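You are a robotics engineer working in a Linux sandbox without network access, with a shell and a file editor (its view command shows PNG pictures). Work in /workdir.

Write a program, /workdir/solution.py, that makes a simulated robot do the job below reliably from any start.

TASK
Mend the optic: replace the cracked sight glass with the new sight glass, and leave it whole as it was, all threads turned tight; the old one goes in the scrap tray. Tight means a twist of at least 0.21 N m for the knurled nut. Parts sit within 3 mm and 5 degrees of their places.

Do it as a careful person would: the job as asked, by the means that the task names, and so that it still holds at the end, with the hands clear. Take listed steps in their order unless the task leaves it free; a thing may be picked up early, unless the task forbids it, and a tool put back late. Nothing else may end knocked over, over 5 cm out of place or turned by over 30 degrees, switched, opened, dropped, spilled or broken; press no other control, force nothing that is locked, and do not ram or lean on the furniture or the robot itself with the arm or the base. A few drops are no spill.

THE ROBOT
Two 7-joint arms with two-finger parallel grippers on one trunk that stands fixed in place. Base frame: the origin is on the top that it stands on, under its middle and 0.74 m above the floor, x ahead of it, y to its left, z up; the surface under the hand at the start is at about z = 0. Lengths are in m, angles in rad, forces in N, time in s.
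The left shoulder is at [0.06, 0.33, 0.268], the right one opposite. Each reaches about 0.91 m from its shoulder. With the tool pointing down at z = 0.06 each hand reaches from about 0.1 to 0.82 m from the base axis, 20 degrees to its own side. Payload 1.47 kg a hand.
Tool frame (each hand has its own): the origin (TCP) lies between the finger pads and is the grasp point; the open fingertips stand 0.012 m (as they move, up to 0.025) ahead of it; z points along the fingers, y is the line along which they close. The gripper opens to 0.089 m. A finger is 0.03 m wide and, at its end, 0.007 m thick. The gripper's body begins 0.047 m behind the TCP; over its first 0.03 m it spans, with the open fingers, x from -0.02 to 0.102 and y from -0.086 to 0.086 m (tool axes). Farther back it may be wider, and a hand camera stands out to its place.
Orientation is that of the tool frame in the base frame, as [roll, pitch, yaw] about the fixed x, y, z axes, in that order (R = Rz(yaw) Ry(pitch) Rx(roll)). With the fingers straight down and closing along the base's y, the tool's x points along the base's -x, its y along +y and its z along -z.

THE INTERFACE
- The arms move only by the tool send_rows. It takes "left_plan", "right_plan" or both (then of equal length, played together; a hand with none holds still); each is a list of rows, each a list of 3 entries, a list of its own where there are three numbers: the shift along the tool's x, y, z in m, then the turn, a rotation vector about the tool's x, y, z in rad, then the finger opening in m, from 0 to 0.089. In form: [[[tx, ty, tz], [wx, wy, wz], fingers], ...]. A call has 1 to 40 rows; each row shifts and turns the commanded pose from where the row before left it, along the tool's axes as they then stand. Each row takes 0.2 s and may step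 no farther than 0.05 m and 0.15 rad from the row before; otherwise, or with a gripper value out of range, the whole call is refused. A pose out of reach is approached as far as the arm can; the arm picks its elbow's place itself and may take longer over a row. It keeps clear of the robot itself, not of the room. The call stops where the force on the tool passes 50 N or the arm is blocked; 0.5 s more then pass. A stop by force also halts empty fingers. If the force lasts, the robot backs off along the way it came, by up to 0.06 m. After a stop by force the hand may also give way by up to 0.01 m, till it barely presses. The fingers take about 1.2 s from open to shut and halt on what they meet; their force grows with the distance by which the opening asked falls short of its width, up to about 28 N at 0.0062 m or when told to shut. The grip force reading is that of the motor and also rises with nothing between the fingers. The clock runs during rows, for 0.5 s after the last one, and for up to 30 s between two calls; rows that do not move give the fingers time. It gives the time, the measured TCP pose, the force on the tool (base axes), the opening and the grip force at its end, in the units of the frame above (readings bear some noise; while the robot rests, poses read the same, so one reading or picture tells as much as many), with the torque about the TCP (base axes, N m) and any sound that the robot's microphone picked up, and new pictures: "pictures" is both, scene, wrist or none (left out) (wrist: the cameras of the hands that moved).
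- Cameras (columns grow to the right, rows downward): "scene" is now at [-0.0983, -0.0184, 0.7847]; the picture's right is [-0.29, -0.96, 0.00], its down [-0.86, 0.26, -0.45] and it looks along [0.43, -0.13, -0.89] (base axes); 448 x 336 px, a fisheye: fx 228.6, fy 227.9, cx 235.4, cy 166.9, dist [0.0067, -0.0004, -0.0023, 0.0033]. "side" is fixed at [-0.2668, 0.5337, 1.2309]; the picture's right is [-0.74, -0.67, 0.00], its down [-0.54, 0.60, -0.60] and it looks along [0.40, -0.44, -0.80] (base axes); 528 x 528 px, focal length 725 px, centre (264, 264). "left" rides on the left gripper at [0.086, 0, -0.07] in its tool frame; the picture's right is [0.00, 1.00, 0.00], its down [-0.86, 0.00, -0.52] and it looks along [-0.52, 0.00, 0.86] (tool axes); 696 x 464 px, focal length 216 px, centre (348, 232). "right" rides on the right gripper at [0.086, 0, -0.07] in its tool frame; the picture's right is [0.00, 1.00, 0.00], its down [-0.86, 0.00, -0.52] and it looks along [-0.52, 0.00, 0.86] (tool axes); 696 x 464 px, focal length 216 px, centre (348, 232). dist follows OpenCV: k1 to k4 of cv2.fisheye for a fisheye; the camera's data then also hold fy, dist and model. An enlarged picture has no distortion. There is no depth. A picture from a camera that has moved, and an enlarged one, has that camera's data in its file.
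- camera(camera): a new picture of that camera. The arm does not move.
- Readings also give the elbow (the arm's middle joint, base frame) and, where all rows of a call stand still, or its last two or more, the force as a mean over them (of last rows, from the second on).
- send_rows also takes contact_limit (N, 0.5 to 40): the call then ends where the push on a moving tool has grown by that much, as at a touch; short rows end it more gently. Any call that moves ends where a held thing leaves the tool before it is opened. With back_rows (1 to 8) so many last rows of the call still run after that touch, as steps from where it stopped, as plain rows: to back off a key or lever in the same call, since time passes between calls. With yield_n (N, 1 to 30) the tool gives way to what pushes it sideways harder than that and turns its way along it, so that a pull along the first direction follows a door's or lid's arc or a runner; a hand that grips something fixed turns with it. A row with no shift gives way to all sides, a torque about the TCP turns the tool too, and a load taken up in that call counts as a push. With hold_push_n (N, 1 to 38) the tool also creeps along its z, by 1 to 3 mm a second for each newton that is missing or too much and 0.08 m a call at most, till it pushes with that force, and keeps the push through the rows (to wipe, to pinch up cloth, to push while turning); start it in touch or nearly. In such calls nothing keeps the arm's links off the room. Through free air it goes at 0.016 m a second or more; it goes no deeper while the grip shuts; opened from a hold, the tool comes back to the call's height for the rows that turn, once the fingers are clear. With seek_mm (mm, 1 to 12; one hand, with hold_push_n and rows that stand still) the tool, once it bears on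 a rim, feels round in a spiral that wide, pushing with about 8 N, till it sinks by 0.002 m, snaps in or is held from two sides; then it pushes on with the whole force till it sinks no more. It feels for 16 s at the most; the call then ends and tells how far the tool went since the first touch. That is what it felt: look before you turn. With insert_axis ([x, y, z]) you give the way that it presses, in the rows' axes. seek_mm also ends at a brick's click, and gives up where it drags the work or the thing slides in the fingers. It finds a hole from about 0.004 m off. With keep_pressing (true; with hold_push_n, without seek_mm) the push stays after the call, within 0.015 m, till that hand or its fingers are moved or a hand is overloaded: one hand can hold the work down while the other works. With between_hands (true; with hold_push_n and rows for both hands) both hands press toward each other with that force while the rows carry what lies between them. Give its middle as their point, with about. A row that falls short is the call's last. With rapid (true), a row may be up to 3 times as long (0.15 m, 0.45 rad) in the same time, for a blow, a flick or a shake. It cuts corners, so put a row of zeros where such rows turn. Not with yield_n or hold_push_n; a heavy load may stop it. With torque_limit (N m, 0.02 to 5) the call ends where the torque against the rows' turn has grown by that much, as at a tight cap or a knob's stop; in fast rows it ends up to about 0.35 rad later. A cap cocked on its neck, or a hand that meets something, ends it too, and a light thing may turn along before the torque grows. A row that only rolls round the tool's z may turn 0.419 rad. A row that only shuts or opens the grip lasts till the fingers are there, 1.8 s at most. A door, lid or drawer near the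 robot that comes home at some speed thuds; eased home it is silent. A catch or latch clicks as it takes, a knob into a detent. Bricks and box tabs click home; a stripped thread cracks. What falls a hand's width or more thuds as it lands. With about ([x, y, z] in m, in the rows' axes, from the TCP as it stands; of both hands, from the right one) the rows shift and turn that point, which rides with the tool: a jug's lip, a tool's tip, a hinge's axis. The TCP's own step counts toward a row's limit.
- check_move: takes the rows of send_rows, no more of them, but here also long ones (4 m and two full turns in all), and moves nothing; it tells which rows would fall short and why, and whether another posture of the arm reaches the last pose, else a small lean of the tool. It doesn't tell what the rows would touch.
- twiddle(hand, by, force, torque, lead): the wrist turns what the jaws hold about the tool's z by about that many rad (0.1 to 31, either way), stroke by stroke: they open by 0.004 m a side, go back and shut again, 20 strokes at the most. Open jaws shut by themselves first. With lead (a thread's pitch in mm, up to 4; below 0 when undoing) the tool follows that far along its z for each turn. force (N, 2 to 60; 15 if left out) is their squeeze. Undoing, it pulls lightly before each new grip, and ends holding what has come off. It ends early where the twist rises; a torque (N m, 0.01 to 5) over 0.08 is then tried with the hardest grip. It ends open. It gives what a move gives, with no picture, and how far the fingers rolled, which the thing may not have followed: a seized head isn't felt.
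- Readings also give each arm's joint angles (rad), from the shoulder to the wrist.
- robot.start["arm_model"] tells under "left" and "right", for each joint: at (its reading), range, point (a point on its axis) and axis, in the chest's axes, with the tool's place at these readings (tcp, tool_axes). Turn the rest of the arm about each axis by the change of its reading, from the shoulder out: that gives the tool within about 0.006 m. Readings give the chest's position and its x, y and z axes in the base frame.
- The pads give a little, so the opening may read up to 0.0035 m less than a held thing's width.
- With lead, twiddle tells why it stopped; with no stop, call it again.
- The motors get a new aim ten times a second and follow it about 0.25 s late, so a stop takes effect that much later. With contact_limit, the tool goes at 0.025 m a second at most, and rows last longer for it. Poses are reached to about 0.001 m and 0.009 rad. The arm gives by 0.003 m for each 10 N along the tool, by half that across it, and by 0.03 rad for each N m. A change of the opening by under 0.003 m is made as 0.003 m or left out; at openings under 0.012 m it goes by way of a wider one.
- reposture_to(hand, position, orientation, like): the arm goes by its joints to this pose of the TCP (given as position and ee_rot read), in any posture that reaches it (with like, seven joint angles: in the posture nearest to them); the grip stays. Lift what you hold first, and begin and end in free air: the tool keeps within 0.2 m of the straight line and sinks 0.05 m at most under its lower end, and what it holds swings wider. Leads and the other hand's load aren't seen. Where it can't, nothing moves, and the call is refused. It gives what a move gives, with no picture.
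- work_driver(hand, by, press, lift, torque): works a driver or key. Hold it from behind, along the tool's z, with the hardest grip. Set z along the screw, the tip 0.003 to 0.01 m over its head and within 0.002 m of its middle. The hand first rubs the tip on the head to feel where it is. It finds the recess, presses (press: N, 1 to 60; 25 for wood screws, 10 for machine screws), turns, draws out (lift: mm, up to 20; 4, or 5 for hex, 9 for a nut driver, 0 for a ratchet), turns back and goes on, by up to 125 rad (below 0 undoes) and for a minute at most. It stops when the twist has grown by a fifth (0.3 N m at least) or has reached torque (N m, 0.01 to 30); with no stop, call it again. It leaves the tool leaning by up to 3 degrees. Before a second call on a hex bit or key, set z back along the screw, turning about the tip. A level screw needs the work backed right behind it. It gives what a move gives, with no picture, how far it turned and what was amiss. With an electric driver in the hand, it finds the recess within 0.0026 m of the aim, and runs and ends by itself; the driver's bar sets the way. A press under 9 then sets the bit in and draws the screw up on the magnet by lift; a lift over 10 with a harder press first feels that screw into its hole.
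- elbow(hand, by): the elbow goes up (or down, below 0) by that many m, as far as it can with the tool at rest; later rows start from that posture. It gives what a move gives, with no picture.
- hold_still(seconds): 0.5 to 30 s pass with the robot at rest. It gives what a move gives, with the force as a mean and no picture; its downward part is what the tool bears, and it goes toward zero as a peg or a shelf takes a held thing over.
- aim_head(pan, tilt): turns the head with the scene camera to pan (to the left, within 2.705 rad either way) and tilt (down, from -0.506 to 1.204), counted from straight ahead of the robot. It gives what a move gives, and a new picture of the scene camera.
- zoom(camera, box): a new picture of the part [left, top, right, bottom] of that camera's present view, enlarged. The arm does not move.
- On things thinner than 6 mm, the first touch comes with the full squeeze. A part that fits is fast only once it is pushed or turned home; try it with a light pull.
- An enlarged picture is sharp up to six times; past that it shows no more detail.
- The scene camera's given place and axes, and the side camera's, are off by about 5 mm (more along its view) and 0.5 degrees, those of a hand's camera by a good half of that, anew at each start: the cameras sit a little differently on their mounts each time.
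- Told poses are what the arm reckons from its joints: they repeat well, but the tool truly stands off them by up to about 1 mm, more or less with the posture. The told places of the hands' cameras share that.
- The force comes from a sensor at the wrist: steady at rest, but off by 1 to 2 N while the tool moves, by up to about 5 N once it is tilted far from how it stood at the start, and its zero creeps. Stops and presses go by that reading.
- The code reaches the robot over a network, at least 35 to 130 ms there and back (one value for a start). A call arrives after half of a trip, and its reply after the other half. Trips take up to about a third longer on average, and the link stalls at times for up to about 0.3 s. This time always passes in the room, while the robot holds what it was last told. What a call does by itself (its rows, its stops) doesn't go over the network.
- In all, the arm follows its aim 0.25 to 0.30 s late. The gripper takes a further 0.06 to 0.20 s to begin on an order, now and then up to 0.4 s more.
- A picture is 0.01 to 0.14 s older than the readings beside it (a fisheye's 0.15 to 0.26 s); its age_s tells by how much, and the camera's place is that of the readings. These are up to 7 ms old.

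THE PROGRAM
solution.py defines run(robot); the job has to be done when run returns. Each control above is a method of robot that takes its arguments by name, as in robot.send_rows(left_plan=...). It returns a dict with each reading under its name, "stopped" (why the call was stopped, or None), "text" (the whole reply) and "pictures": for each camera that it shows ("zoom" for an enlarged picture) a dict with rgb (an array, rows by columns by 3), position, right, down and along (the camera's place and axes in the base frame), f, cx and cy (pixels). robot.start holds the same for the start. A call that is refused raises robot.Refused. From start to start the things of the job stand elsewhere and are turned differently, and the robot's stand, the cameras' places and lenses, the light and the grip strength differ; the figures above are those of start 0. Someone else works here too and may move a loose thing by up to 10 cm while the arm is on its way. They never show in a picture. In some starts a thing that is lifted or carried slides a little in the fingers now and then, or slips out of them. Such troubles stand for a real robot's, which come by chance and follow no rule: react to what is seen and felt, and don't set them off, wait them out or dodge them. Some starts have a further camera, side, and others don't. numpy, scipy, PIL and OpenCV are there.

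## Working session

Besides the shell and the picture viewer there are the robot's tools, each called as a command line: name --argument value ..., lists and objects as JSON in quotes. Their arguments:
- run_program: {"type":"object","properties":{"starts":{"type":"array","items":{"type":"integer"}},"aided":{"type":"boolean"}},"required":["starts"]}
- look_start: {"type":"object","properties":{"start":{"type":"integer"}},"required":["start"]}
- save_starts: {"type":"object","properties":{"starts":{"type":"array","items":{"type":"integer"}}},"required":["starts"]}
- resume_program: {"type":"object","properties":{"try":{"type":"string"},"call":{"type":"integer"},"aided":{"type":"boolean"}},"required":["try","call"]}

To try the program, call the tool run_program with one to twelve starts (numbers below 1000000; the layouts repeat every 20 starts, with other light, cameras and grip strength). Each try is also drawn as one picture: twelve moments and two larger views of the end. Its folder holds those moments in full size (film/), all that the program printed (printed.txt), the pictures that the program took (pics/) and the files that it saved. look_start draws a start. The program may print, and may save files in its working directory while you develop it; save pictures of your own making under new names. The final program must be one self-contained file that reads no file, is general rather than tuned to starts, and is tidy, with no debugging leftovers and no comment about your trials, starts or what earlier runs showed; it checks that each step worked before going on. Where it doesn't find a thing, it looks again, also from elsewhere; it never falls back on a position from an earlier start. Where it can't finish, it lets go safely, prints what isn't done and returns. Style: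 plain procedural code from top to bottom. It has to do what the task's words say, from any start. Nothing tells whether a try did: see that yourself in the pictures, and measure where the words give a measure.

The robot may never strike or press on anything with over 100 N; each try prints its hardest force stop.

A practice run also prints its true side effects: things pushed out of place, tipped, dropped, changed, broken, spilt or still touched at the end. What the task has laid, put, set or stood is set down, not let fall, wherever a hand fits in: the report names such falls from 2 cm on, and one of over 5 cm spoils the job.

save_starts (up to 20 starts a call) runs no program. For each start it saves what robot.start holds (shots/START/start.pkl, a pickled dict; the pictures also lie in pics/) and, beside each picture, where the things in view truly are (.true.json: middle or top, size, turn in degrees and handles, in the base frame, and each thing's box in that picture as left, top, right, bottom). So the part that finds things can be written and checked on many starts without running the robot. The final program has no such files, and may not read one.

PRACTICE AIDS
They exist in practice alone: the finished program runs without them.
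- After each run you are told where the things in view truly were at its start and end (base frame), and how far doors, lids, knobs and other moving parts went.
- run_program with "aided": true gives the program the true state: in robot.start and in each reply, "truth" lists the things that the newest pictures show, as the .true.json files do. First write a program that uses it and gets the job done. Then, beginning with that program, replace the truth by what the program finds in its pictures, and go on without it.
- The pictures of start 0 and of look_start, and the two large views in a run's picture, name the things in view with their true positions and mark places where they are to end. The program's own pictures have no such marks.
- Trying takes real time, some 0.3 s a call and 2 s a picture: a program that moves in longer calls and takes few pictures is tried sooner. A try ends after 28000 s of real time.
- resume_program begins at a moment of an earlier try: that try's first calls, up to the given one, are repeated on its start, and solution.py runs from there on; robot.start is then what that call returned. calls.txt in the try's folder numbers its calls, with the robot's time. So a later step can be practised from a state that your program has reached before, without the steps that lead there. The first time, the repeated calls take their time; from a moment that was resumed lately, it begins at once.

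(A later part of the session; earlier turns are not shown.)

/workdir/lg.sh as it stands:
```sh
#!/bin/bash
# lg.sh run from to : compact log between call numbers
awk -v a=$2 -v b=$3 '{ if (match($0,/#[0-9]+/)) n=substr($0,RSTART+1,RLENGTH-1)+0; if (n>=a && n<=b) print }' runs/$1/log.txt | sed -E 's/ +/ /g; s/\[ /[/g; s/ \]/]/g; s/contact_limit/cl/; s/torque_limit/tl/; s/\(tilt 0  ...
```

run_program --starts '[62,65,67,69,70,71,72,73,74,76,78,79]' --aided true

```text
start 62: the program ran to its end; ended at 535 s after 352 calls; force stops 0; side effects: none; picture: runs/017_start62/film.png
truly, at the start (base frame, m): new sight glass middle [0.257, 0.063, 0.019], turned -4.0 degrees; top seal middle [0.255, 0.22, 0.116], turned -90.0 degrees; optic head middle [0.255, 0.22, 0.132], turned -90.0 degrees; knurled nut middle [0.255, 0.22, 0.16], turned -90.0 degrees; cork middle [0.255, 0.22, 0.168], turned -90.0 degrees; cracked sight glass middle [0.255, 0.22, 0.095], turned -90.0 degrees; optic scrap top [0.156, -0.059, 0.004], turned -53.0 degrees; leaflet middle [0.447, 0.213, 0.133], turned -84.0 degrees
truly, at the end (base frame, m): new sight glass middle [0.256, 0.22, 0.095], turned 18.0 degrees; top seal middle [0.255, 0.22, 0.116], turned -91.0 degrees; optic head middle [0.255, 0.22, 0.132], turned -90.0 degrees; knurled nut middle [0.255, 0.22, 0.16], turned 98.0 degrees; cork middle [0.255, 0.22, 0.168], turned 98.0 degrees; cracked sight glass middle [0.171, -0.076, 0.023], turned -83.0 degrees; optic scrap top [0.156, -0.06, 0.004], turned -53.0 degrees; leaflet middle [0.447, 0.213, 0.133], turned -84.0 degrees; scrap tray middle [0.156, -0.06, 0.015], turned -53.0 degrees
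calls 352 t 535.2

start 65: the program ran to its end; ended at 536 s after 386 calls; force stops 0; side effects: none; picture: runs/017_start65/film.png
truly, at the start (base frame, m): new sight glass middle [0.094, 0.148, 0.019], turned 41.0 degrees; top seal middle [0.205, 0.12, 0.116], turned -90.0 degrees; optic head middle [0.205, 0.12, 0.132], turned -90.0 degrees; knurled nut middle [0.205, 0.12, 0.16], turned -90.0 degrees; cork middle [0.205, 0.12, 0.168], turned -90.0 degrees; cracked sight glass middle [0.205, 0.12, 0.095], turned -90.0 degrees; optic scrap top [0.117, -0.179, 0.004], turned -156.0 degrees; leaflet middle [0.427, 0.075, 0.133], turned -102.0 degrees; clamp bar middle [0.285, 0.56, 0.004], turned -97.0 degrees
truly, at the end (base frame, m): new sight glass middle [0.205, 0.12, 0.095], turned 41.0 degrees; top seal middle [0.205, 0.12, 0.116], turned -90.0 degrees; optic head middle [0.205, 0.12, 0.132], turned -90.0 degrees; knurled nut middle [0.205, 0.12, 0.16], turned 87.0 degrees; cork middle [0.205, 0.12, 0.168], turned 87.0 degrees; cracked sight glass middle [0.137, -0.173, 0.023], turned -90.0 degrees; optic scrap top [0.117, -0.179, 0.004], turned -156.0 degrees; leaflet middle [0.427, 0.075, 0.133], turned -102.0 degrees
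Setback: the hand has no room there.
calls 386 t 536.4

start 67: the program ran to its end; ended at 535 s after 371 calls; force stops 0; side effects: none; picture: runs/017_start67/film.png
truly, at the start (base frame, m): new sight glass middle [0.289, 0.053, 0.019], turned -28.0 degrees; top seal middle [0.205, 0.22, 0.116], turned -90.0 degrees; optic head middle [0.205, 0.22, 0.132], turned -90.0 degrees; knurled nut middle [0.205, 0.22, 0.16], turned -90.0 degrees; cork middle [0.205, 0.22, 0.168], turned -90.0 degrees; cracked sight glass middle [0.205, 0.22, 0.095], turned -90.0 degrees; optic scrap top [0.149, 0.038, 0.004], turned 75.0 degrees; leaflet middle [0.447, 0.189, 0.133], turned -87.0 degrees; clamp bar middle [0.285, 0.66, 0.004], turned -97.0 degrees; scrap tray middle [0.149, 0.038, 0.015], turned 75.0 degrees
truly, at the end (base frame, m): new sight glass middle [0.205, 0.22, 0.095], turned -28.0 degrees; top seal middle [0.205, 0.22, 0.116], turned -87.0 degrees; optic head middle [0.204, 0.22, 0.132], turned -90.0 degrees; knurled nut middle [0.205, 0.22, 0.16], turned -46.0 degrees; cork middle [0.205, 0.22, 0.168], turned -46.0 degrees; cracked sight glass middle [0.156, 0.056, 0.023], turned -112.0 degrees; optic scrap top [0.149, 0.039, 0.004], turned 75.0 degrees; leaflet middle [0.447, 0.189, 0.133], turned -87.0 degrees; scrap tray middle [0.149, 0.039, 0.015], turned 75.0 degrees
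calls 371 t 534.5

start 69: the program ran to its end; ended at 854 s after 539 calls; force stops 0; side effects: optic nut is still touched; picture: runs/017_start69/film.png
truly, at the start (base frame, m): new sight glass middle [0.152, -0.01, 0.019], turned 59.0 degrees; top seal middle [0.205, 0.17, 0.116], turned -90.0 degrees; optic head middle [0.205, 0.17, 0.132], turned -90.0 degrees; knurled nut middle [0.205, 0.17, 0.16], turned -90.0 degrees; cork middle [0.205, 0.17, 0.168], turned -90.0 degrees; cracked sight glass middle [0.205, 0.17, 0.095], turned -90.0 degrees; optic scrap top [0.29, -0.007, 0.004], turned -9.0 degrees; leaflet middle [0.421, 0.298, 0.133], turned -83.0 degrees; scrap tray middle [0.29, -0.007, 0.015], turned -9.0 degrees
truly, at the end (base frame, m): new sight glass middle [0.152, -0.01, 0.019], turned 59.0 degrees; top seal middle [0.205, 0.17, 0.116], turned -72.0 degrees; optic head middle [0.206, 0.17, 0.132], turned -67.0 degrees; knurled nut middle [0.205, 0.171, 0.16], turned -13.0 degrees; cork middle [0.205, 0.17, 0.168], turned -13.0 degrees; cracked sight glass middle [0.205, 0.17, 0.095], turned -72.0 degrees; optic scrap top [0.29, -0.007, 0.004], turned -9.0 degrees; scrap tray middle [0.29, -0.007, 0.015], turned -9.0 degrees; leaflet middle [0.421, 0.298, 0.133], turned -83.0 degrees
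Setback: the nut does not come off.
Setback: the nut does not come off.
Setback: the nut does not come off.
Setback: the nut does not come off.
EXC Mishap('the nut could not be moved')
calls 539 t 853.5

start 70: the program ran to its end; ended at 518 s after 361 calls; force stops 0; side effects: none; picture: runs/017_start70/film.png
truly, at the start (base frame, m): new sight glass middle [0.238, 0.007, 0.019], turned 140.0 degrees; top seal middle [0.255, 0.17, 0.116], turned -90.0 degrees; optic head middle [0.255, 0.17, 0.132], turned -90.0 degrees; knurled nut middle [0.255, 0.17, 0.16], turned -90.0 degrees; cork middle [0.255, 0.17, 0.168], turned -90.0 degrees; cracked sight glass middle [0.255, 0.17, 0.095], turned -90.0 degrees; optic scrap top [0.242, -0.161, 0.004], turned -104.0 degrees; leaflet middle [0.503, 0.161, 0.133], turned -93.0 degrees
truly, at the end (base frame, m): new sight glass middle [0.255, 0.169, 0.095], turned 139.0 degrees; top seal middle [0.255, 0.17, 0.116], turned -89.0 degrees; optic head middle [0.255, 0.17, 0.132], turned -90.0 degrees; knurled nut middle [0.255, 0.17, 0.16], turned -139.0 degrees; cork middle [0.255, 0.17, 0.168], turned -139.0 degrees; cracked sight glass middle [0.243, -0.162, 0.023], turned -90.0 degrees; optic scrap top [0.242, -0.161, 0.004], turned -104.0 degrees; leaflet middle [0.503, 0.161, 0.133], turned -93.0 degrees
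calls 361 t 518.3

start 71: the program ran to its end; ended at 388 s after 299 calls; force stops 0; side effects: none; picture: runs/017_start71/film.png
truly, at the start (base frame, m): new sight glass middle [0.289, 0.081, 0.019], turned 73.0 degrees; top seal middle [0.205, 0.17, 0.116], turned -90.0 degrees; optic head middle [0.205, 0.17, 0.132], turned -90.0 degrees; knurled nut middle [0.205, 0.17, 0.16], turned -90.0 degrees; cork middle [0.205, 0.17, 0.168], turned -90.0 degrees; cracked sight glass middle [0.205, 0.17, 0.095], turned -90.0 degrees; optic scrap top [0.189, -0.063, 0.004], turned -154.0 degrees; leaflet middle [0.473, 0.176, 0.133], turned -103.0 degrees; clamp bar middle [0.285, 0.61, 0.004], turned -97.0 degrees
truly, at the end (base frame, m): new sight glass middle [0.205, 0.17, 0.095], turned -40.0 degrees; top seal middle [0.205, 0.17, 0.116], turned -89.0 degrees; optic head middle [0.216, 0.347, 0.009], turned -86.0 degrees; knurled nut middle [0.319, 0.23, 0.019], turned 13.0 degrees; cork middle [0.319, 0.23, 0.027], turned 13.0 degrees; cracked sight glass middle [0.192, -0.064, 0.023], turned -90.0 degrees; optic scrap top [0.189, -0.063, 0.004], turned -154.0 degrees; leaflet middle [0.473, 0.176, 0.133], turned -103.0 degrees; scrap tray middle [0.189, -0.063, 0.015], turned -154.0 degrees
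Setback: the head is not where it was.
Setback: the hand has no room there.
Setback: the hand has no room there.
Setback: the hand has no room there.
EXC Mishap('the head could not be moved')
calls 299 t 387.9

start 72: the program ran to its end; ended at 548 s after 386 calls; force stops 0; side effects: none; picture: runs/017_start72/film.png
truly, at the start (base frame, m): new sight glass middle [0.348, 0.083, 0.019], turned -113.0 degrees; top seal middle [0.255, 0.17, 0.116], turned -90.0 degrees; optic head middle [0.255, 0.17, 0.132], turned -90.0 degrees; knurled nut middle [0.255, 0.17, 0.16], turned -90.0 degrees; cork middle [0.255, 0.17, 0.168], turned -90.0 degrees; cracked sight glass middle [0.255, 0.17, 0.095], turned -90.0 degrees; optic scrap top [0.209, -0.161, 0.004], turned -112.0 degrees; leaflet middle [0.531, 0.276, 0.133], turned -89.0 degrees
truly, at the end (base frame, m): new sight glass middle [0.255, 0.17, 0.095], turned -113.0 degrees; top seal middle [0.255, 0.17, 0.116], turned 87.0 degrees; optic head middle [0.255, 0.171, 0.132], turned -90.0 degrees; knurled nut middle [0.255, 0.17, 0.16], turned -139.0 degrees; cork middle [0.255, 0.17, 0.168], turned -139.0 degrees; cracked sight glass middle [0.212, -0.161, 0.023], turned -90.0 degrees; optic scrap top [0.209, -0.161, 0.004], turned -112.0 degrees; leaflet middle [0.531, 0.276, 0.133], turned -89.0 degrees
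Setback: the seal is not where it was.
calls 386 t 547.7

start 73: the program ran to its end; ended at 510 s after 352 calls; force stops 0; side effects: none; picture: runs/017_start73/film.png
truly, at the start (base frame, m): new sight glass middle [0.188, 0.162, 0.019], turned -131.0 degrees; top seal middle [0.255, 0.07, 0.116], turned -90.0 degrees; optic head middle [0.255, 0.07, 0.132], turned -90.0 degrees; knurled nut middle [0.255, 0.07, 0.16], turned -90.0 degrees; cork middle [0.255, 0.07, 0.168], turned -90.0 degrees; cracked sight glass middle [0.255, 0.07, 0.095], turned -90.0 degrees; optic scrap top [0.235, -0.177, 0.004], turned -130.0 degrees; leaflet middle [0.527, 0.184, 0.133], turned -78.0 degrees; scrap tray middle [0.235, -0.177, 0.015], turned -130.0 degrees
truly, at the end (base frame, m): new sight glass middle [0.255, 0.07, 0.095], turned 141.0 degrees; top seal middle [0.255, 0.07, 0.116], turned -87.0 degrees; optic head middle [0.254, 0.071, 0.132], turned -90.0 degrees; knurled nut middle [0.255, 0.07, 0.16], turned -160.0 degrees; cork middle [0.255, 0.07, 0.168], turned -160.0 degrees; cracked sight glass middle [0.238, -0.178, 0.023], turned -90.0 degrees; optic scrap top [0.235, -0.177, 0.004], turned -130.0 degrees; leaflet middle [0.527, 0.184, 0.133], turned -78.0 degrees; scrap tray middle [0.235, -0.177, 0.015], turned -130.0 degrees
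calls 352 t 509.8

start 74: the program ran to its end; ended at 549 s after 364 calls; force stops 0; side effects: none; picture: runs/017_start74/film.png
truly, at the start (base frame, m): new sight glass middle [0.393, 0.049, 0.019], turned -165.0 degrees; top seal middle [0.255, 0.27, 0.116], turned -90.0 degrees; optic head middle [0.255, 0.27, 0.132], turned -90.0 degrees; knurled nut middle [0.255, 0.27, 0.16], turned -90.0 degrees; cork middle [0.255, 0.27, 0.168], turned -90.0 degrees; cracked sight glass middle [0.255, 0.27, 0.095], turned -90.0 degrees; optic scrap top [0.167, -0.101, 0.004], turned -109.0 degrees; leaflet middle [0.481, 0.361, 0.133], turned -77.0 degrees; clamp bar middle [0.335, 0.71, 0.004], turned -97.0 degrees; scrap tray middle [0.167, -0.101, 0.015], turned -109.0 degrees
truly, at the end (base frame, m): new sight glass middle [0.255, 0.27, 0.095], turned -135.0 degrees; top seal middle [0.255, 0.27, 0.116], turned -83.0 degrees; optic head middle [0.255, 0.27, 0.132], turned -90.0 degrees; knurled nut middle [0.255, 0.27, 0.16], turned 18.0 degrees; cork middle [0.255, 0.27, 0.168], turned 18.0 degrees; cracked sight glass middle [0.169, -0.102, 0.023], turned -90.0 degrees; optic scrap top [0.167, -0.101, 0.004], turned -109.0 degrees; leaflet middle [0.481, 0.361, 0.133], turned -77.0 degrees
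calls 364 t 549.0

start 76: the program ran to its end; ended at 517 s after 366 calls; force stops 0; side effects: none; picture: runs/017_start76/film.png
truly, at the start (base frame, m): new sight glass middle [0.429, 0.161, 0.019], turned 28.0 degrees; top seal middle [0.305, 0.17, 0.116], turned -90.0 degrees; optic head middle [0.305, 0.17, 0.132], turned -90.0 degrees; knurled nut middle [0.305, 0.17, 0.16], turned -90.0 degrees; cork middle [0.305, 0.17, 0.168], turned -90.0 degrees; cracked sight glass middle [0.305, 0.17, 0.095], turned -90.0 degrees; optic scrap top [0.144, 0.051, 0.004], turned -105.0 degrees; leaflet middle [0.595, 0.151, 0.133], turned -97.0 degrees
truly, at the end (base frame, m): new sight glass middle [0.306, 0.17, 0.095], turned 32.0 degrees; top seal middle [0.306, 0.17, 0.116], turned -90.0 degrees; optic head middle [0.305, 0.17, 0.132], turned -90.0 degrees; knurled nut middle [0.305, 0.17, 0.16], turned 6.0 degrees; cork middle [0.305, 0.17, 0.168], turned 6.0 degrees; cracked sight glass middle [0.151, 0.072, 0.023], turned -113.0 degrees; optic scrap top [0.144, 0.054, 0.004], turned -105.0 degrees; leaflet middle [0.595, 0.151, 0.133], turned -97.0 degrees; scrap tray middle [0.144, 0.054, 0.015], turned -105.0 degrees
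Setback: the new glass is not where it was.
calls 366 t 517.4

start 78: the program ran to its end; ended at 516 s after 364 calls; force stops 0; side effects: none; picture: runs/017_start78/film.png
truly, at the start (base frame, m): new sight glass middle [0.106, 0.075, 0.019], turned 106.0 degrees; top seal middle [0.205, 0.17, 0.116], turned -90.0 degrees; optic head middle [0.205, 0.17, 0.132], turned -90.0 degrees; knurled nut middle [0.205, 0.17, 0.16], turned -90.0 degrees; cork middle [0.205, 0.17, 0.168], turned -90.0 degrees; cracked sight glass middle [0.205, 0.17, 0.095], turned -90.0 degrees; optic scrap top [0.175, -0.182, 0.004], turned -61.0 degrees; leaflet middle [0.48, 0.206, 0.133], turned -79.0 degrees
truly, at the end (base frame, m): new sight glass middle [0.206, 0.17, 0.095], turned -72.0 degrees; top seal middle [0.205, 0.17, 0.116], turned -84.0 degrees; optic head middle [0.205, 0.17, 0.132], turned -90.0 degrees; knurled nut middle [0.205, 0.17, 0.16], turned 37.0 degrees; cork middle [0.205, 0.17, 0.168], turned 37.0 degrees; cracked sight glass middle [0.176, -0.183, 0.023], turned -90.0 degrees; optic scrap top [0.175, -0.182, 0.004], turned -61.0 degrees; leaflet middle [0.48, 0.206, 0.133], turned -79.0 degrees
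calls 364 t 515.5

start 79: the program ran to its end; ended at 487 s after 354 calls; force stops 0; side effects: none; picture: runs/017_start79/film.png
truly, at the start (base frame, m): new sight glass middle [0.232, -0.067, 0.019], turned -126.0 degrees; top seal middle [0.205, 0.07, 0.116], turned -90.0 degrees; optic head middle [0.205, 0.07, 0.132], turned -90.0 degrees; knurled nut middle [0.205, 0.07, 0.16], turned -90.0 degrees; cork middle [0.205, 0.07, 0.168], turned -90.0 degrees; cracked sight glass middle [0.205, 0.07, 0.095], turned -90.0 degrees; optic scrap top [0.239, -0.285, 0.004], turned -90.0 degrees; leaflet middle [0.447, -0.024, 0.133], turned -98.0 degrees; scrap tray middle [0.239, -0.285, 0.015], turned -90.0 degrees
truly, at the end (base frame, m): new sight glass middle [0.205, 0.07, 0.095], turned -125.0 degrees; top seal middle [0.205, 0.07, 0.116], turned -91.0 degrees; optic head middle [0.205, 0.07, 0.132], turned -90.0 degrees; knurled nut middle [0.205, 0.07, 0.16], turned -176.0 degrees; cork middle [0.205, 0.07, 0.168], turned -176.0 degrees; cracked sight glass middle [0.241, -0.286, 0.023], turned -112.0 degrees; optic scrap top [0.239, -0.285, 0.004], turned -90.0 degrees; leaflet middle [0.447, -0.024, 0.133], turned -98.0 degrees
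Setback: the seal slipped out of the fingers.
calls 354 t 487.4
```

```bash
cd /workdir
./lg.sh 017_start69 28 75 230 | grep -v "^>" | head -70
```

```text
 fit#31 new glass at=[147.2 -9.8 0.] yaw=0.0 d=[-0.8 0.2 0.] sup=[49 14 71 88] err=[-4.8 0.2 0.]  
 #32 t=46 send1 p=[270.4 100.2 400.4] yaw=-0.00 F=[-0.5, 0.1, 0.1] Tz=0.0 w=50.2 e=44 
 = best_of at=[203.4 169.8 168.] yaw=0.0 lean=[0. 0.]
 = grasp_for at=[203.4 169.8 168.] yaw=0.0 lean=[0. 0.]
 #34 t=48 send4 p=[202.3 170. 400.5] yaw=-0.00 F=[0.0, -0.2, 0.2] Tz=0.01 w=50.2 e=56 
 #35 t=50 send7 p=[204. 169.8 217.7] yaw=0.01 F=[-0.1, -0.1, 0.3] Tz=0.01 w=50.2 e=61 
 fit#36 nut at=[203.9 170.1 140.3] yaw=0.0 d=[0.4 0.4 -0.7] sup=[88 96 96] err=[-1.1 0.1 -0.7]  
 #37 t=51 send2 p=[204.1 169.8 217.8] yaw=0.01 F=[-0.3, 0.0, 0.2] Tz=0.01 w=50.2 e=62 
 #38 t=55 send13 {'cl': 5} p=[204.4 169.5 167.7] yaw=0.01 F=[-0.3, 0.0, 0.3] Tz=0.01 w=50.2 e=59 
 fit#39 nut at=[204.6 169.9 140.1] yaw=0.0 d=[0.8 -0.2 -0.2] sup=[92 99 89] err=[-0.4 -0.1 -0.9]  
 #40 t=56 send2 p=[204.3 169.4 166.9] yaw=0.01 F=[-0.3, -0.3, 0.2] Tz=0.01 w=50.2 e=58 
 #41 t=57 send1 p=[204.3 169.4 166.8] yaw=0.01 F=[-0.3, -0.2, 0.2] Tz=0.0 w=42.2 e=58 
 #42 t=58 send2 p=[204.2 169.9 167.1] yaw=-0.78 F=[-0.5, -0.1, 0.2] Tz=0.01 w=42.2 e=106 
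 #43 t=59 send1 p=[204.4 169.7 167.4] yaw=-0.78 F=[-0.2, 0.1, 0.1] Tz=0.01 w=42.2 e=106 
 fit#44 nut at=[204.4 168.9 139.7] yaw=0.0 d=[-0.2 -1. -0.4] sup=[92 99 89] err=[-0.6 -1.1 -1.3]  
 #45 t=60 send2 p=[204.9 168.4 166.2] yaw=-0.78 F=[0.1, -0.3, 0.1] Tz=0.0 w=42.2 e=105 
 #46 t=62 send1 p=[204.6 168.2 166.3] yaw=-0.78 F=[-1.5, -1.6, 0.1] Tz=0.0 w=28.9 g=28.3 e=105 
 #47 t=66 send14 p=[204.5 167.1 168.1] yaw=4.70 F=[-2.4, -2.8, 0.6] Tz=-0.02 w=29.3 g=27.7 e=-217 
 #48 t=67 send8 {'cl': 4} p=[204.6 167.2 168.1] yaw=4.71 F=[-3.6, -3.3, 0.2] Tz=-0.01 w=29.3 g=28.2 e=-218 STOP stopped in row 3 (left hand): the force on the tool changed by as much as was asked; the commanded pose now lies on th
 #49 t=69 send1 p=[204.5 167.1 168.1] yaw=4.71 F=[-0.1, 0.0, 0.3] Tz=0.01 w=42.6 e=-218 
 #50 t=72 send12 p=[205.2 168.7 168.2] yaw=0.04 F=[-0.3, 0.0, 0.1] Tz=0.01 w=42.6 e=62 
 #51 t=73 send1 p=[205.1 169. 167.7] yaw=0.04 F=[-0.2, 0.1, 0.2] Tz=0.01 w=42.6 e=63 
 fit#52 nut at=[205. 169.9 140.8] yaw=0.0 d=[0.5 1. 0.2] sup=[88 97 92] err=[-0. -0.1 -1.2]  
 #53 t=74 send2 p=[204.8 169.9 167.8] yaw=0.04 F=[-0.2, -0.2, 0.1] Tz=0.01 w=42.6 e=62 
 #54 t=76 send1 p=[204.8 169.4 168.6] yaw=0.04 F=[-0.6, -2.4, -0.2] Tz=0.0 w=29.3 g=27.3 e=63 
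 #55 t=79 send12 p=[204.5 167.4 170.1] yaw=4.70 F=[-4.7, -5.5, 2.4] Tz=-0.02 w=29.3 g=28.1 e=-217 
 #56 t=80 send8 {'cl': 4} p=[204.5 167.4 170.1] yaw=4.70 F=[-2.1, -3.2, 0.4] Tz=-0.01 w=29.3 g=27.7 e=-219 STOP stopped in row 3 (left hand): the force on the tool changed by as much as was asked; the commanded pose now lies on th
 #57 t=81 send1 p=[204.8 169.4 170.3] yaw=4.70 F=[-0.1, 0.1, 0.0] Tz=0.01 w=42.6 e=-217 
 #58 t=84 send12 p=[205.1 170.1 170.1] yaw=0.04 F=[0.0, -0.3, 0.1] Tz=0.01 w=42.6 e=66 
 #59 t=85 send1 p=[205. 170.1 170.] yaw=0.04 F=[-0.1, -0.1, 0.2] Tz=0.01 w=42.6 e=64 
 fit#60 nut at=[204.5 169.8 141.8] yaw=0.0 d=[-0.4 -0.1 0.2] sup=[92 97 92] err=[-0.5 -0.2 -1.2]  
 #61 t=86 send2 p=[205.1 169.7 168.8] yaw=0.04 F=[-0.2, -0.1, 0.1] Tz=0.01 w=42.6 e=65 
 #62 t=88 send1 p=[205.2 169.4 168.9] yaw=0.04 F=[-0.2, -2.0, -0.1] Tz=-0.01 w=29.6 g=28.0 e=65 
 #63 t=91 send12 p=[204.5 167.7 170.6] yaw=4.70 F=[-1.4, -5.3, 0.2] Tz=-0.02 w=29.3 g=27.9 e=-218 
 #64 t=92 send8 {'cl': 4} p=[204.6 167.7 170.6] yaw=4.71 F=[-3.3, -3.2, 0.5] Tz=0.01 w=29.3 g=27.8 e=-217 STOP stopped in row 4 (left hand): the force on the tool changed by as much as was asked; the commanded pose now lies on the
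 #65 t=94 send1 p=[204.6 167.7 170.5] yaw=4.71 F=[-0.1, -0.4, 0.0] Tz=0.0 w=42.6 e=-217 
 #66 t=97 send12 p=[204.8 169.5 170.7] yaw=0.04 F=[-0.1, -0.1, -0.2] Tz=0.0 w=42.6 e=65 
 #67 t=98 send1 p=[205. 169.6 170.9] yaw=0.04 F=[0.0, -0.3, -0.2] Tz=0.0 w=42.6 e=66 
 fit#68 nut at=[204.7 170.2 142.4] yaw=0.0 d=[0.2 0.4 -0.2] sup=[89 97 90] err=[-0.3 0.2 -0.6]  
 #69 t=100 send2 p=[205.1 169.8 168.9] yaw=0.04 F=[-0.2, -0.1, 0.3] Tz=0.0 w=42.6 e=66 
 #70 t=101 send1 p=[205.1 169.5 169.] yaw=0.04 F=[-0.1, -1.5, 0.5] Tz=-0.01 w=29.6 g=27.7 e=66 
 #71 t=104 send12 p=[204.5 167.6 170.7] yaw=4.70 F=[-1.0, -5.5, 0.0] Tz=-0.03 w=29.3 g=28.1 e=-217 
 #72 t=106 send8 {'cl': 4} p=[204.6 167.6 170.7] yaw=4.70 F=[-3.0, -3.2, 0.3] Tz=0.01 w=29.3 g=28.3 e=-217 STOP stopped in row 4 (left hand): the force on the tool changed by as much as was asked; the commanded pose now lies on th
 #73 t=107 send1 p=[204.5 167.6 170.7] yaw=4.71 F=[0.0, -0.3, 0.3] Tz=0.0 w=42.6 e=-217 
 #74 t=110 send12 p=[204.7 170. 170.2] yaw=0.05 F=[-0.2, 0.1, 0.1] Tz=0.01 w=42.6 e=67 
 #75 t=111 send1 p=[204.6 170. 170.1] yaw=0.05 F=[-0.2, 0.0, 0.4] Tz=0.0 w=42.6 e=67 
```

```bash
cd /workdir; grep -n "TRUTH moved\|MISHAP\|leant\|REFUSED" runs/017_*/log.txt | grep -v "knurled nut \[0...., 0.*, 0.16[56]\]" | cut -c6-200
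```

```text
017_start65/log.txt:137:      TRUTH moved knurled nut [0.205, 0.12, 0.167] -> [0.205, 0.12, 0.174] yaw 26.0 26.0 tilt 1
017_start65/log.txt:299:!!! MISHAP in best_of the hand has no room there
017_start69/log.txt:199:!!! MISHAP in unscrew_nut the nut does not come off
017_start69/log.txt:365:!!! MISHAP in unscrew_nut the nut does not come off
017_start69/log.txt:531:!!! MISHAP in unscrew_nut the nut does not come off
017_start69/log.txt:587:      TRUTH moved knurled nut [0.205, 0.171, 0.16] -> [0.205, 0.171, 0.164] yaw -110.0 -108.0 tilt 0
017_start69/log.txt:590:      TRUTH moved knurled nut [0.205, 0.171, 0.164] -> [0.205, 0.17, 0.16] yaw -108.0 -114.0 tilt 0
017_start69/log.txt:699:!!! MISHAP in unscrew_nut the nut does not come off
017_start69/log.txt:700:!!! MISHAP in transfer the nut could not be moved
017_start71/log.txt:385:      TRUTH moved optic head [0.271, 0.3, 0.009] -> [0.216, 0.347, 0.009] yaw -90.0 -86.0 tilt 0
017_start71/log.txt:387:!!! MISHAP in reach_for the head is not where it was
017_start71/log.txt:408:!!! MISHAP in best_of the hand has no room there
017_start71/log.txt:428:!!! MISHAP in best_of the hand has no room there
017_start71/log.txt:448:!!! MISHAP in best_of the hand has no room there
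017_start71/log.txt:449:!!! MISHAP in transfer the head could not be moved
017_start72/log.txt:348:      TRUTH moved top seal [0.21, 0.04, 0.007] -> [0.2, 0.039, 0.007] yaw -90.0 -90.0 tilt 0
017_start72/log.txt:349:      TRUTH moved top seal [0.2, 0.039, 0.007] -> [0.187, 0.039, 0.007] yaw -90.0 -93.0 tilt 0
017_start72/log.txt:352:      TRUTH moved top seal [0.187, 0.039, 0.007] -> [0.111, 0.038, 0.007] yaw -93.0 -92.0 tilt 0
017_start72/log.txt:355:!!! MISHAP in reach_for the seal is not where it was
017_start73/log.txt:142:      TRUTH moved knurled nut [0.255, 0.07, 0.167] -> [0.256, 0.071, 0.174] yaw 122.0 122.0 tilt 0
017_start74/log.txt:5:      TRUTH moved clamp bar [0.335, 0.71, 0.004] -> [0.18, -0.795, 0.004] yaw -97.0 -90.0 tilt 0
017_start74/log.txt:8:      TRUTH moved clamp bar [0.18, -0.795, 0.004] -> [0.335, 0.71, 0.004] yaw -90.0 -97.0 tilt 0
017_start76/log.txt:291:      TRUTH moved new sight glass [0.429, 0.161, 0.019] -> [0.439, 0.091, 0.019] yaw 28.0 32.0 tilt 0
017_start76/log.txt:292:      TRUTH moved new sight glass [0.439, 0.091, 0.019] -> [0.443, 0.064, 0.019] yaw 32.0 32.0 tilt 0
017_start76/log.txt:294:!!! MISHAP in reach_for the new glass is not where it was
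017_start79/log.txt:137:      TRUTH moved knurled nut [0.205, 0.07, 0.167] -> [0.207, 0.07, 0.175] yaw 99.0 98.0 tilt 1
017_start79/log.txt:216:!!! MISHAP in lift_off the seal slipped out of the fingers
```

```bash
cd /workdir; ./lg.sh 017_start69 76 200 135 | grep -v "^>" | grep "fit#\|'cl'" | sed -E 's/yaw=0.0 d=\[[^]]*\]//; s/STOP stopped in/S/' | head -36; echo; ./lg.sh 017_start79 135 158 200 | head -50
```

```text
 fit#76 nut at=[204.9 170. 143.1]  sup=[92 99 94] err=[-0.1 -0. -0.9]  
 #80 t=119 send8 {'cl': 4} p=[204.4 167.8 171.8] yaw=4.70 F=[-3.8, -3.0, 0.4] Tz=0.0 w=29.3 g=28.0 e=-217 S row 4 (left h
 fit#84 nut at=[205. 170.3 143.7]  sup=[90 97 93] err=[-0. 0.3 -1.3]  
 #88 t=132 send8 {'cl': 4} p=[204.4 167.6 172.6] yaw=4.71 F=[-2.9, -3.3, -0.1] Tz=0.01 w=29.3 g=28.0 e=-215 S row 4 (left
 fit#92 nut at=[205. 170.1 144.5]  sup=[92 97 92] err=[-0. 0.1 -1.5]  
 #96 t=145 send8 {'cl': 4} p=[204.5 167.6 173.9] yaw=4.70 F=[-3.5, -3.5, 0.2] Tz=0.01 w=29.3 g=28.1 e=-214 S row 3 (left 
 fit#100 nut at=[204.9 170.1 145.1]  sup=[90 97 93] err=[-0.1 0.1 -0.9]  
 #104 t=158 send8 {'cl': 4} p=[204.5 167.5 176.] yaw=4.71 F=[-2.5, -5.2, -0.4] Tz=0.01 w=29.3 g=28.0 e=-214 S row 5 (left
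 fit#108 nut at=[204.9 170.2 146.]  sup=[89 96 94] err=[-0.1 0.2 -1.]  
 #112 t=172 send8 {'cl': 4} p=[204.5 167.1 175.9] yaw=4.71 F=[-0.6, -1.6, -0.9] Tz=0.0 w=28.9 g=28.0 e=-212 S row 5 (left
 fit#116 nut at=[205. 170.4 145.8]  sup=[88 97 90] err=[-0. 0.4 -1.2]  
 #120 t=184 send8 {'cl': 4} p=[204.5 167.3 176.1] yaw=4.71 F=[-1.8, -4.6, -0.8] Tz=0.0 w=28.9 g=27.7 e=-208 S row 5 (left
 fit#124 nut at=[204.8 170.4 145.8]  sup=[89 97 92] err=[-0.2 0.4 -1.2]  
 #128 t=198 send8 {'cl': 4} p=[204.9 168.9 177.] yaw=4.70 F=[-0.8, -0.9, 2.9] Tz=0.0 w=28.9 g=27.8 e=-206 S row 5 (left h
 fit#132 nut at=[205.1 170.5 139.6]  sup=[93 96 89] err=[0.1 0.5 -1.4]  
 #136 t=210 send8 {'cl': 4} p=[204.8 168. 167.6] yaw=4.71 F=[-3.2, -3.6, 0.4] Tz=0.0 w=29.3 g=27.8 e=-197 S row 2 (left h
 fit#140 nut at=[205.2 170.5 140.]  sup=[93 97 96] err=[0.2 -0.5 -1.]  
 #144 t=224 send8 {'cl': 4} p=[204.4 167.5 168.1] yaw=4.71 F=[-0.4, -1.0, -0.1] Tz=0.0 w=29.3 g=27.8 e=-197 S row 3 (left
 fit#148 nut at=[205.1 170.5 139.7]  sup=[88 97 89] err=[0.1 -0.5 -1.3]  
 #152 t=236 send8 {'cl': 4} p=[204.6 167.7 167.8] yaw=4.72 F=[-2.7, -4.5, -0.2] Tz=0.0 w=29.3 g=27.2 e=-197 S row 2 (left
 #154 t=240 send11 {'cl': 15} p=[205. 170.3 210.5] yaw=4.71 F=[0.2, 0.0, -0.3] Tz=-0.01 w=50.5 e=-199 
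 fit#161 nut at=[204.1 170.8 140.1]  sup=[88 96 97] err=[-0.9 -0.2 -0.9]  
 fit#165 nut at=[204.2 170.5 140.3]  sup=[89 97 94] err=[-0.8 -0.5 -0.7]  
 #167 t=262 send13 {'cl': 5} p=[204.1 170.7 167.2] yaw=-0.00 F=[0.3, 0.1, 0.0] Tz=-0.01 w=50.5 e=54 
 fit#168 nut at=[205.1 170.6 139.9]  sup=[94 99 90] err=[0.1 -0.4 -1.1]  
 fit#173 nut at=[204.9 169.7 139.6]  sup=[94 97 89] err=[-0.1 -1.3 -1.4]  
 #177 t=274 send8 {'cl': 4} p=[204.8 167.6 167.8] yaw=4.71 F=[-0.6, -2.4, -0.1] Tz=0.0 w=30.0 g=27.6 e=-225 S row 4 (left
 fit#181 nut at=[205.7 170.2 139.9]  sup=[90 97 94] err=[-0.3 0.2 -1.1]  
 #185 t=287 send8 {'cl': 4} p=[204.8 168.2 169.5] yaw=4.70 F=[-3.0, -3.4, 1.0] Tz=0.0 w=29.3 g=27.6 e=-225 S row 5 (left 
 fit#189 nut at=[204.9 170.7 140.]  sup=[88 97 92] err=[-0.1 -0.3 -1.]  
 #193 t=300 send8 {'cl': 4} p=[204.8 166.8 167.7] yaw=4.70 F=[0.0, -0.8, 0.0] Tz=0.0 w=29.3 g=27.5 e=-225 S row 3 (left h
 fit#197 nut at=[205.4 170.6 139.9]  sup=[92 99 94] err=[0.4 -0.4 -1.1]  

 #135 t=186 send2 p=[320.1 149.9 62.] yaw=-0.01 F=[0.0, 0.0, 0.3] Tz=0.01 w=42.0 g=27.8 e=24 
 #136 t=188 send8 {'cl': 4} p=[319.5 149.9 32.2] yaw=-0.01 F=[0.1, 0.2, 0.1] Tz=0.01 w=42.0 g=28.0 e=10 
 #137 t=190 send7 {'cl': 3} p=[320. 149.9 26.9] yaw=-0.01 F=[0.0, 0.4, 0.4] Tz=0.01 w=42.0 g=28.0 e=6 STOP stopped in row 6 (left hand): the force on the tool changed by as much as was asked; the comm
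>>>> let_go
 #138 t=191 send1 p=[320. 149.9 26.8] yaw=-0.01 F=[0.3, 0.4, 0.2] Tz=0.01 w=62.1 e=6 
 #139 t=192 send3 p=[320.1 150.7 77.2] yaw=-0.01 F=[0.2, 0.6, 0.3] Tz=0.01 w=62.1 e=30 
> transfer seal put_aside
>> pick seal
>>> reach_for seal
 #140 t=193 send1 p=[320.1 150.7 77.2] yaw=-0.01 F=[0.3, 0.4, 0.4] Tz=0.0 w=68.9 e=30 
>>>> grasp_for seal
>>>>> best_of 0.069 
 = best_of at=[205.6 70. 134.5] yaw=0.0 lean=[0. 0.]
 = grasp_for at=[205.6 70. 134.5] yaw=0.0 lean=[0. 0.]
 #142 t=195 send5 p=[319.5 150.4 186.7] yaw=-0.01 F=[0.1, 0.6, 0.0] Tz=0.0 w=68.9 e=54 
 #143 t=197 send5 p=[205.4 69.6 186.5] yaw=-0.01 F=[0.1, 0.6, 0.2] Tz=0.0 w=68.9 e=11 
 #144 t=198 send2 p=[205.6 69.7 187.6] yaw=0.00 F=[-0.2, 0.4, 0.2] Tz=0.0 w=68.9 e=12 
 fit#145 seal at=[205.6 70.4 108.9] yaw=0.0 d=[-0. 0.4 -0.1] sup=[99 97 61] err=[0.6 0.4 -0.1]  
 #146 t=199 send2 p=[205.9 70.8 186.3] yaw=0.01 F=[-0.1, 0.5, -0.1] Tz=0.01 w=68.9 e=12 
 #147 t=202 send13 {'cl': 5} p=[205.3 70.6 134.3] yaw=0.01 F=[-0.1, 0.2, 0.4] Tz=0.01 w=68.9 e=10 
 fit#148 seal at=[205.6 70.1 108.8] yaw=0.0 d=[0. -0.3 -0.1] sup=[96 93 42] err=[0.6 0.1 -0.2]  
 #149 t=203 send2 p=[205.3 70.2 134.5] yaw=0.01 F=[0.0, 0.3, 0.6] Tz=0.0 w=68.9 e=10 
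>>> close_on seal
 #150 t=204 send1 p=[205.3 70.2 134.4] yaw=0.01 F=[0.0, 0.3, 0.7] Tz=0.01 w=48.8 g=9.9 e=10 
>>> lift_off
 #151 t=206 send15 {'cl': 15} p=[205.2 70.4 155.3] yaw=0.01 F=[0.3, 0.7, 0.3] Tz=0.0 w=45.2 e=11 STOP stopped in row 6 (left hand): the held thing left the tool; the commanded pose is now the measured
!!! MISHAP in lift_off the seal slipped out of the fingers
>> withdraw seal
 #152 t=207 send1 p=[205.2 70.4 155.2] yaw=0.01 F=[0.1, 0.7, 0.0] Tz=0.0 w=69.2 e=11 
 #153 t=210 send14 {'cl': 15} p=[205.1 71. 210.2] yaw=0.01 F=[0.3, 0.5, 0.2] Tz=0.0 w=69.2 e=12 
>> find seal
 #154 t=211 send2 p=[205. 71.2 219.6] yaw=0.01 F=[-0.1, 0.5, 0.1] Tz=0.0 w=69.2 e=12 
 #155 t=212 send2 p=[205.8 69.9 219.5] yaw=-0.01 F=[0.5, 0.6, 0.1] Tz=0.0 w=69.2 e=12 
 #156 t=213 send2 p=[205.1 69.8 220.5] yaw=0.01 F=[0.3, 0.5, 0.2] Tz=0.01 w=69.2 e=11 
 fit#157 seal at=[205.6 69.8 109.] yaw=0.0 d=[-0.1 -0.3 -4.] sup=[100 96 61] err=[0.6 -0.2 0.]  
>> pick seal
>>> reach_for seal
 #158 t=214 send1 p=[205.1 69.8 220.5] yaw=0.01 F=[0.3, 0.5, 0.3] Tz=0.01 w=69.2 e=11 
>>>> grasp_for seal
>>>>> best_of 0.069 
 = best_of at=[205.6 69.8 134.5] yaw=0.0 lean=[0. 0.]
 = grasp_for at=[205.6 69.8 134.5] yaw=0.0 lean=[0. 0.]
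```

```bash
cd /workdir; ./lg.sh 017_start69 103 137 420 | grep -v "^>" | sed -E 's/the commanded pose now lies on the[^[]*//' | cut -c1-260; grep -i "sound\|crack\|thud\|click" runs/017_*/log.txt | cut -c6-40,150-420 | head
```

```text
 #103 t=157 send12 p=[204.4 167.2 174.] yaw=4.70 F=[-3.9, -9.2, 0.8] Tz=0.01 w=29.3 g=27.8 e=-214 
 #104 t=158 send8 {'cl': 4} p=[204.5 167.5 176.] yaw=4.71 F=[-2.5, -5.2, -0.4] Tz=0.01 w=29.3 g=28.0 e=-214 STOP stopped in row 5 (left hand): the force on the tool changed by as much as was asked; 
 #105 t=160 send1 p=[204.4 167.5 175.6] yaw=4.71 F=[0.0, -0.4, 0.3] Tz=0.0 w=42.6 e=-214 
 #106 t=163 send12 p=[205. 170.3 175.9] yaw=0.02 F=[0.0, -0.1, -0.1] Tz=0.01 w=42.6 e=77 
 #107 t=164 send1 p=[205. 170.2 176.] yaw=0.03 F=[-0.1, 0.0, 0.0] Tz=0.0 w=42.6 e=76 
 fit#108 nut at=[204.9 170.2 146.] yaw=0.0 d=[-0. 0.1 0.1] sup=[89 96 94] err=[-0.1 0.2 -1.]  
 #109 t=165 send2 p=[205.3 170.3 173.2] yaw=0.03 F=[0.1, -0.1, 0.0] Tz=0.01 w=42.6 e=76 
 #110 t=167 send1 p=[205.5 169.9 173.4] yaw=0.03 F=[0.9, -2.6, 0.2] Tz=0.01 w=28.9 g=27.4 e=76 
 #111 t=170 send12 p=[204.6 167.1 174.5] yaw=4.71 F=[-4.5, -9.9, 0.1] Tz=0.01 w=28.9 g=28.0 e=-211 
 #112 t=172 send8 {'cl': 4} p=[204.5 167.1 175.9] yaw=4.71 F=[-0.6, -1.6, -0.9] Tz=0.0 w=28.9 g=28.0 e=-212 STOP stopped in row 5 (left hand): the force on the tool changed by as much as was asked; 
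 #113 t=173 send1 p=[204.5 167.1 175.9] yaw=4.71 F=[-0.3, -0.2, 0.0] Tz=0.01 w=42.6 e=-212 
 #114 t=176 send12 p=[204.5 167. 176.4] yaw=0.02 F=[-0.1, -0.1, -0.1] Tz=0.01 w=42.6 e=76 
 #115 t=177 send1 p=[204.6 167.3 176.2] yaw=0.03 F=[0.0, 0.0, -0.1] Tz=0.0 w=42.6 e=76 
 fit#116 nut at=[205. 170.4 145.8] yaw=0.0 d=[0.1 0.2 -1.] sup=[88 97 90] err=[-0. 0.4 -1.2]  
 #117 t=178 send2 p=[204.8 169.4 173.3] yaw=0.03 F=[0.1, -0.3, 0.0] Tz=0.0 w=42.6 e=76 
 #118 t=180 send1 p=[204.9 169.5 173.7] yaw=0.03 F=[0.4, -2.6, -0.1] Tz=0.0 w=28.9 g=27.9 e=76 
 #119 t=183 send12 p=[204.4 167.3 174.6] yaw=4.71 F=[-2.2, -8.2, -0.2] Tz=0.0 w=28.9 g=28.0 e=-208 
 #120 t=184 send8 {'cl': 4} p=[204.5 167.3 176.1] yaw=4.71 F=[-1.8, -4.6, -0.8] Tz=0.0 w=28.9 g=27.7 e=-208 STOP stopped in row 5 (left hand): the force on the tool changed by as much as was asked; 
 #121 t=186 send1 p=[204.2 167.2 176.1] yaw=4.71 F=[-0.2, 0.1, -0.4] Tz=0.0 w=42.6 e=-209 
 #122 t=189 send12 p=[205.3 169.7 176.5] yaw=-0.01 F=[-0.2, -0.2, 0.0] Tz=0.0 w=42.6 e=86 
 #123 t=190 send1 p=[205.3 169.7 176.6] yaw=0.00 F=[-0.1, -0.4, -0.2] Tz=0.0 w=42.6 e=86 
 fit#124 nut at=[204.8 170.4 145.8] yaw=0.0 d=[-0.2 -0.1 -0.7] sup=[89 97 92] err=[-0.2 0.4 -1.2]  
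 #125 t=192 send2 p=[205. 170.9 172.8] yaw=0.00 F=[0.0, 0.1, -0.1] Tz=0.0 w=42.6 e=86 
 #126 t=193 send1 p=[204.9 169.9 173.] yaw=0.00 F=[-0.4, -2.8, -0.2] Tz=0.01 w=28.9 g=27.7 e=86 
 #127 t=196 send12 p=[204.4 167.4 174.3] yaw=4.70 F=[-2.0, -8.0, -0.4] Tz=0.0 w=28.9 g=27.6 e=-208 
 #128 t=198 send8 {'cl': 4} p=[204.9 168.9 177.] yaw=4.70 F=[-0.8, -0.9, 2.9] Tz=0.0 w=28.9 g=27.8 e=-206 STOP stopped in row 5 (left hand): the force on the tool changed by as much as was asked; 
 #129 t=199 send1 p=[204.7 170.9 175.8] yaw=4.70 F=[0.0, -0.1, -0.1] Tz=0.0 w=42.6 e=-206 
 TRUTH moved knurled nut [0.206, 0.172, 0.169] -> [0.206, 0.183, 0.165] yaw 45.0 37.0 tilt 32
 #130 t=202 send12 p=[204.4 171. 175.7] yaw=0.01 F=[0.2, -0.2, -0.4] Tz=-0.01 w=42.6 e=87 
 TRUTH moved knurled nut [0.206, 0.183, 0.165] -> [0.205, 0.17, 0.16] yaw 37.0 50.0 tilt 0
 #131 t=203 send1 p=[204.6 170.8 176.1] yaw=0.01 F=[0.3, 0.0, -0.2] Tz=-0.01 w=42.6 e=87 
 fit#132 nut at=[205.1 170.5 139.6] yaw=0.0 d=[0.3 0.2 -7.] sup=[93 96 89] err=[0.1 0.5 -1.4]  
 #133 t=204 send2 p=[205.2 170.7 166.8] yaw=0.02 F=[-0.2, -0.1, 0.0] Tz=0.0 w=42.6 e=85 
 #134 t=206 send1 p=[205.1 170.1 166.9] yaw=0.01 F=[-0.6, -2.7, 0.1] Tz=0.0 w=29.3 g=27.4 e=86 
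 #135 t=209 send12 p=[204.5 168.1 167.6] yaw=4.70 F=[-5.0, -7.4, -0.1] Tz=-0.01 w=29.3 g=28.2 e=-197 
 #136 t=210 send8 {'cl': 4} p=[204.8 168. 167.6] yaw=4.71 F=[-3.2, -3.6, 0.4] Tz=0.0 w=29.3 g=27.8 e=-197 STOP stopped in row 2 (left hand): the force on the tool changed by as much as was asked; 
 #137 t=212 send1 p=[204.8 168. 167.5] yaw=4.71 F=[-0.2, 0.1, -0.2] Tz=-0.01 w=42.6 e=-197 
```

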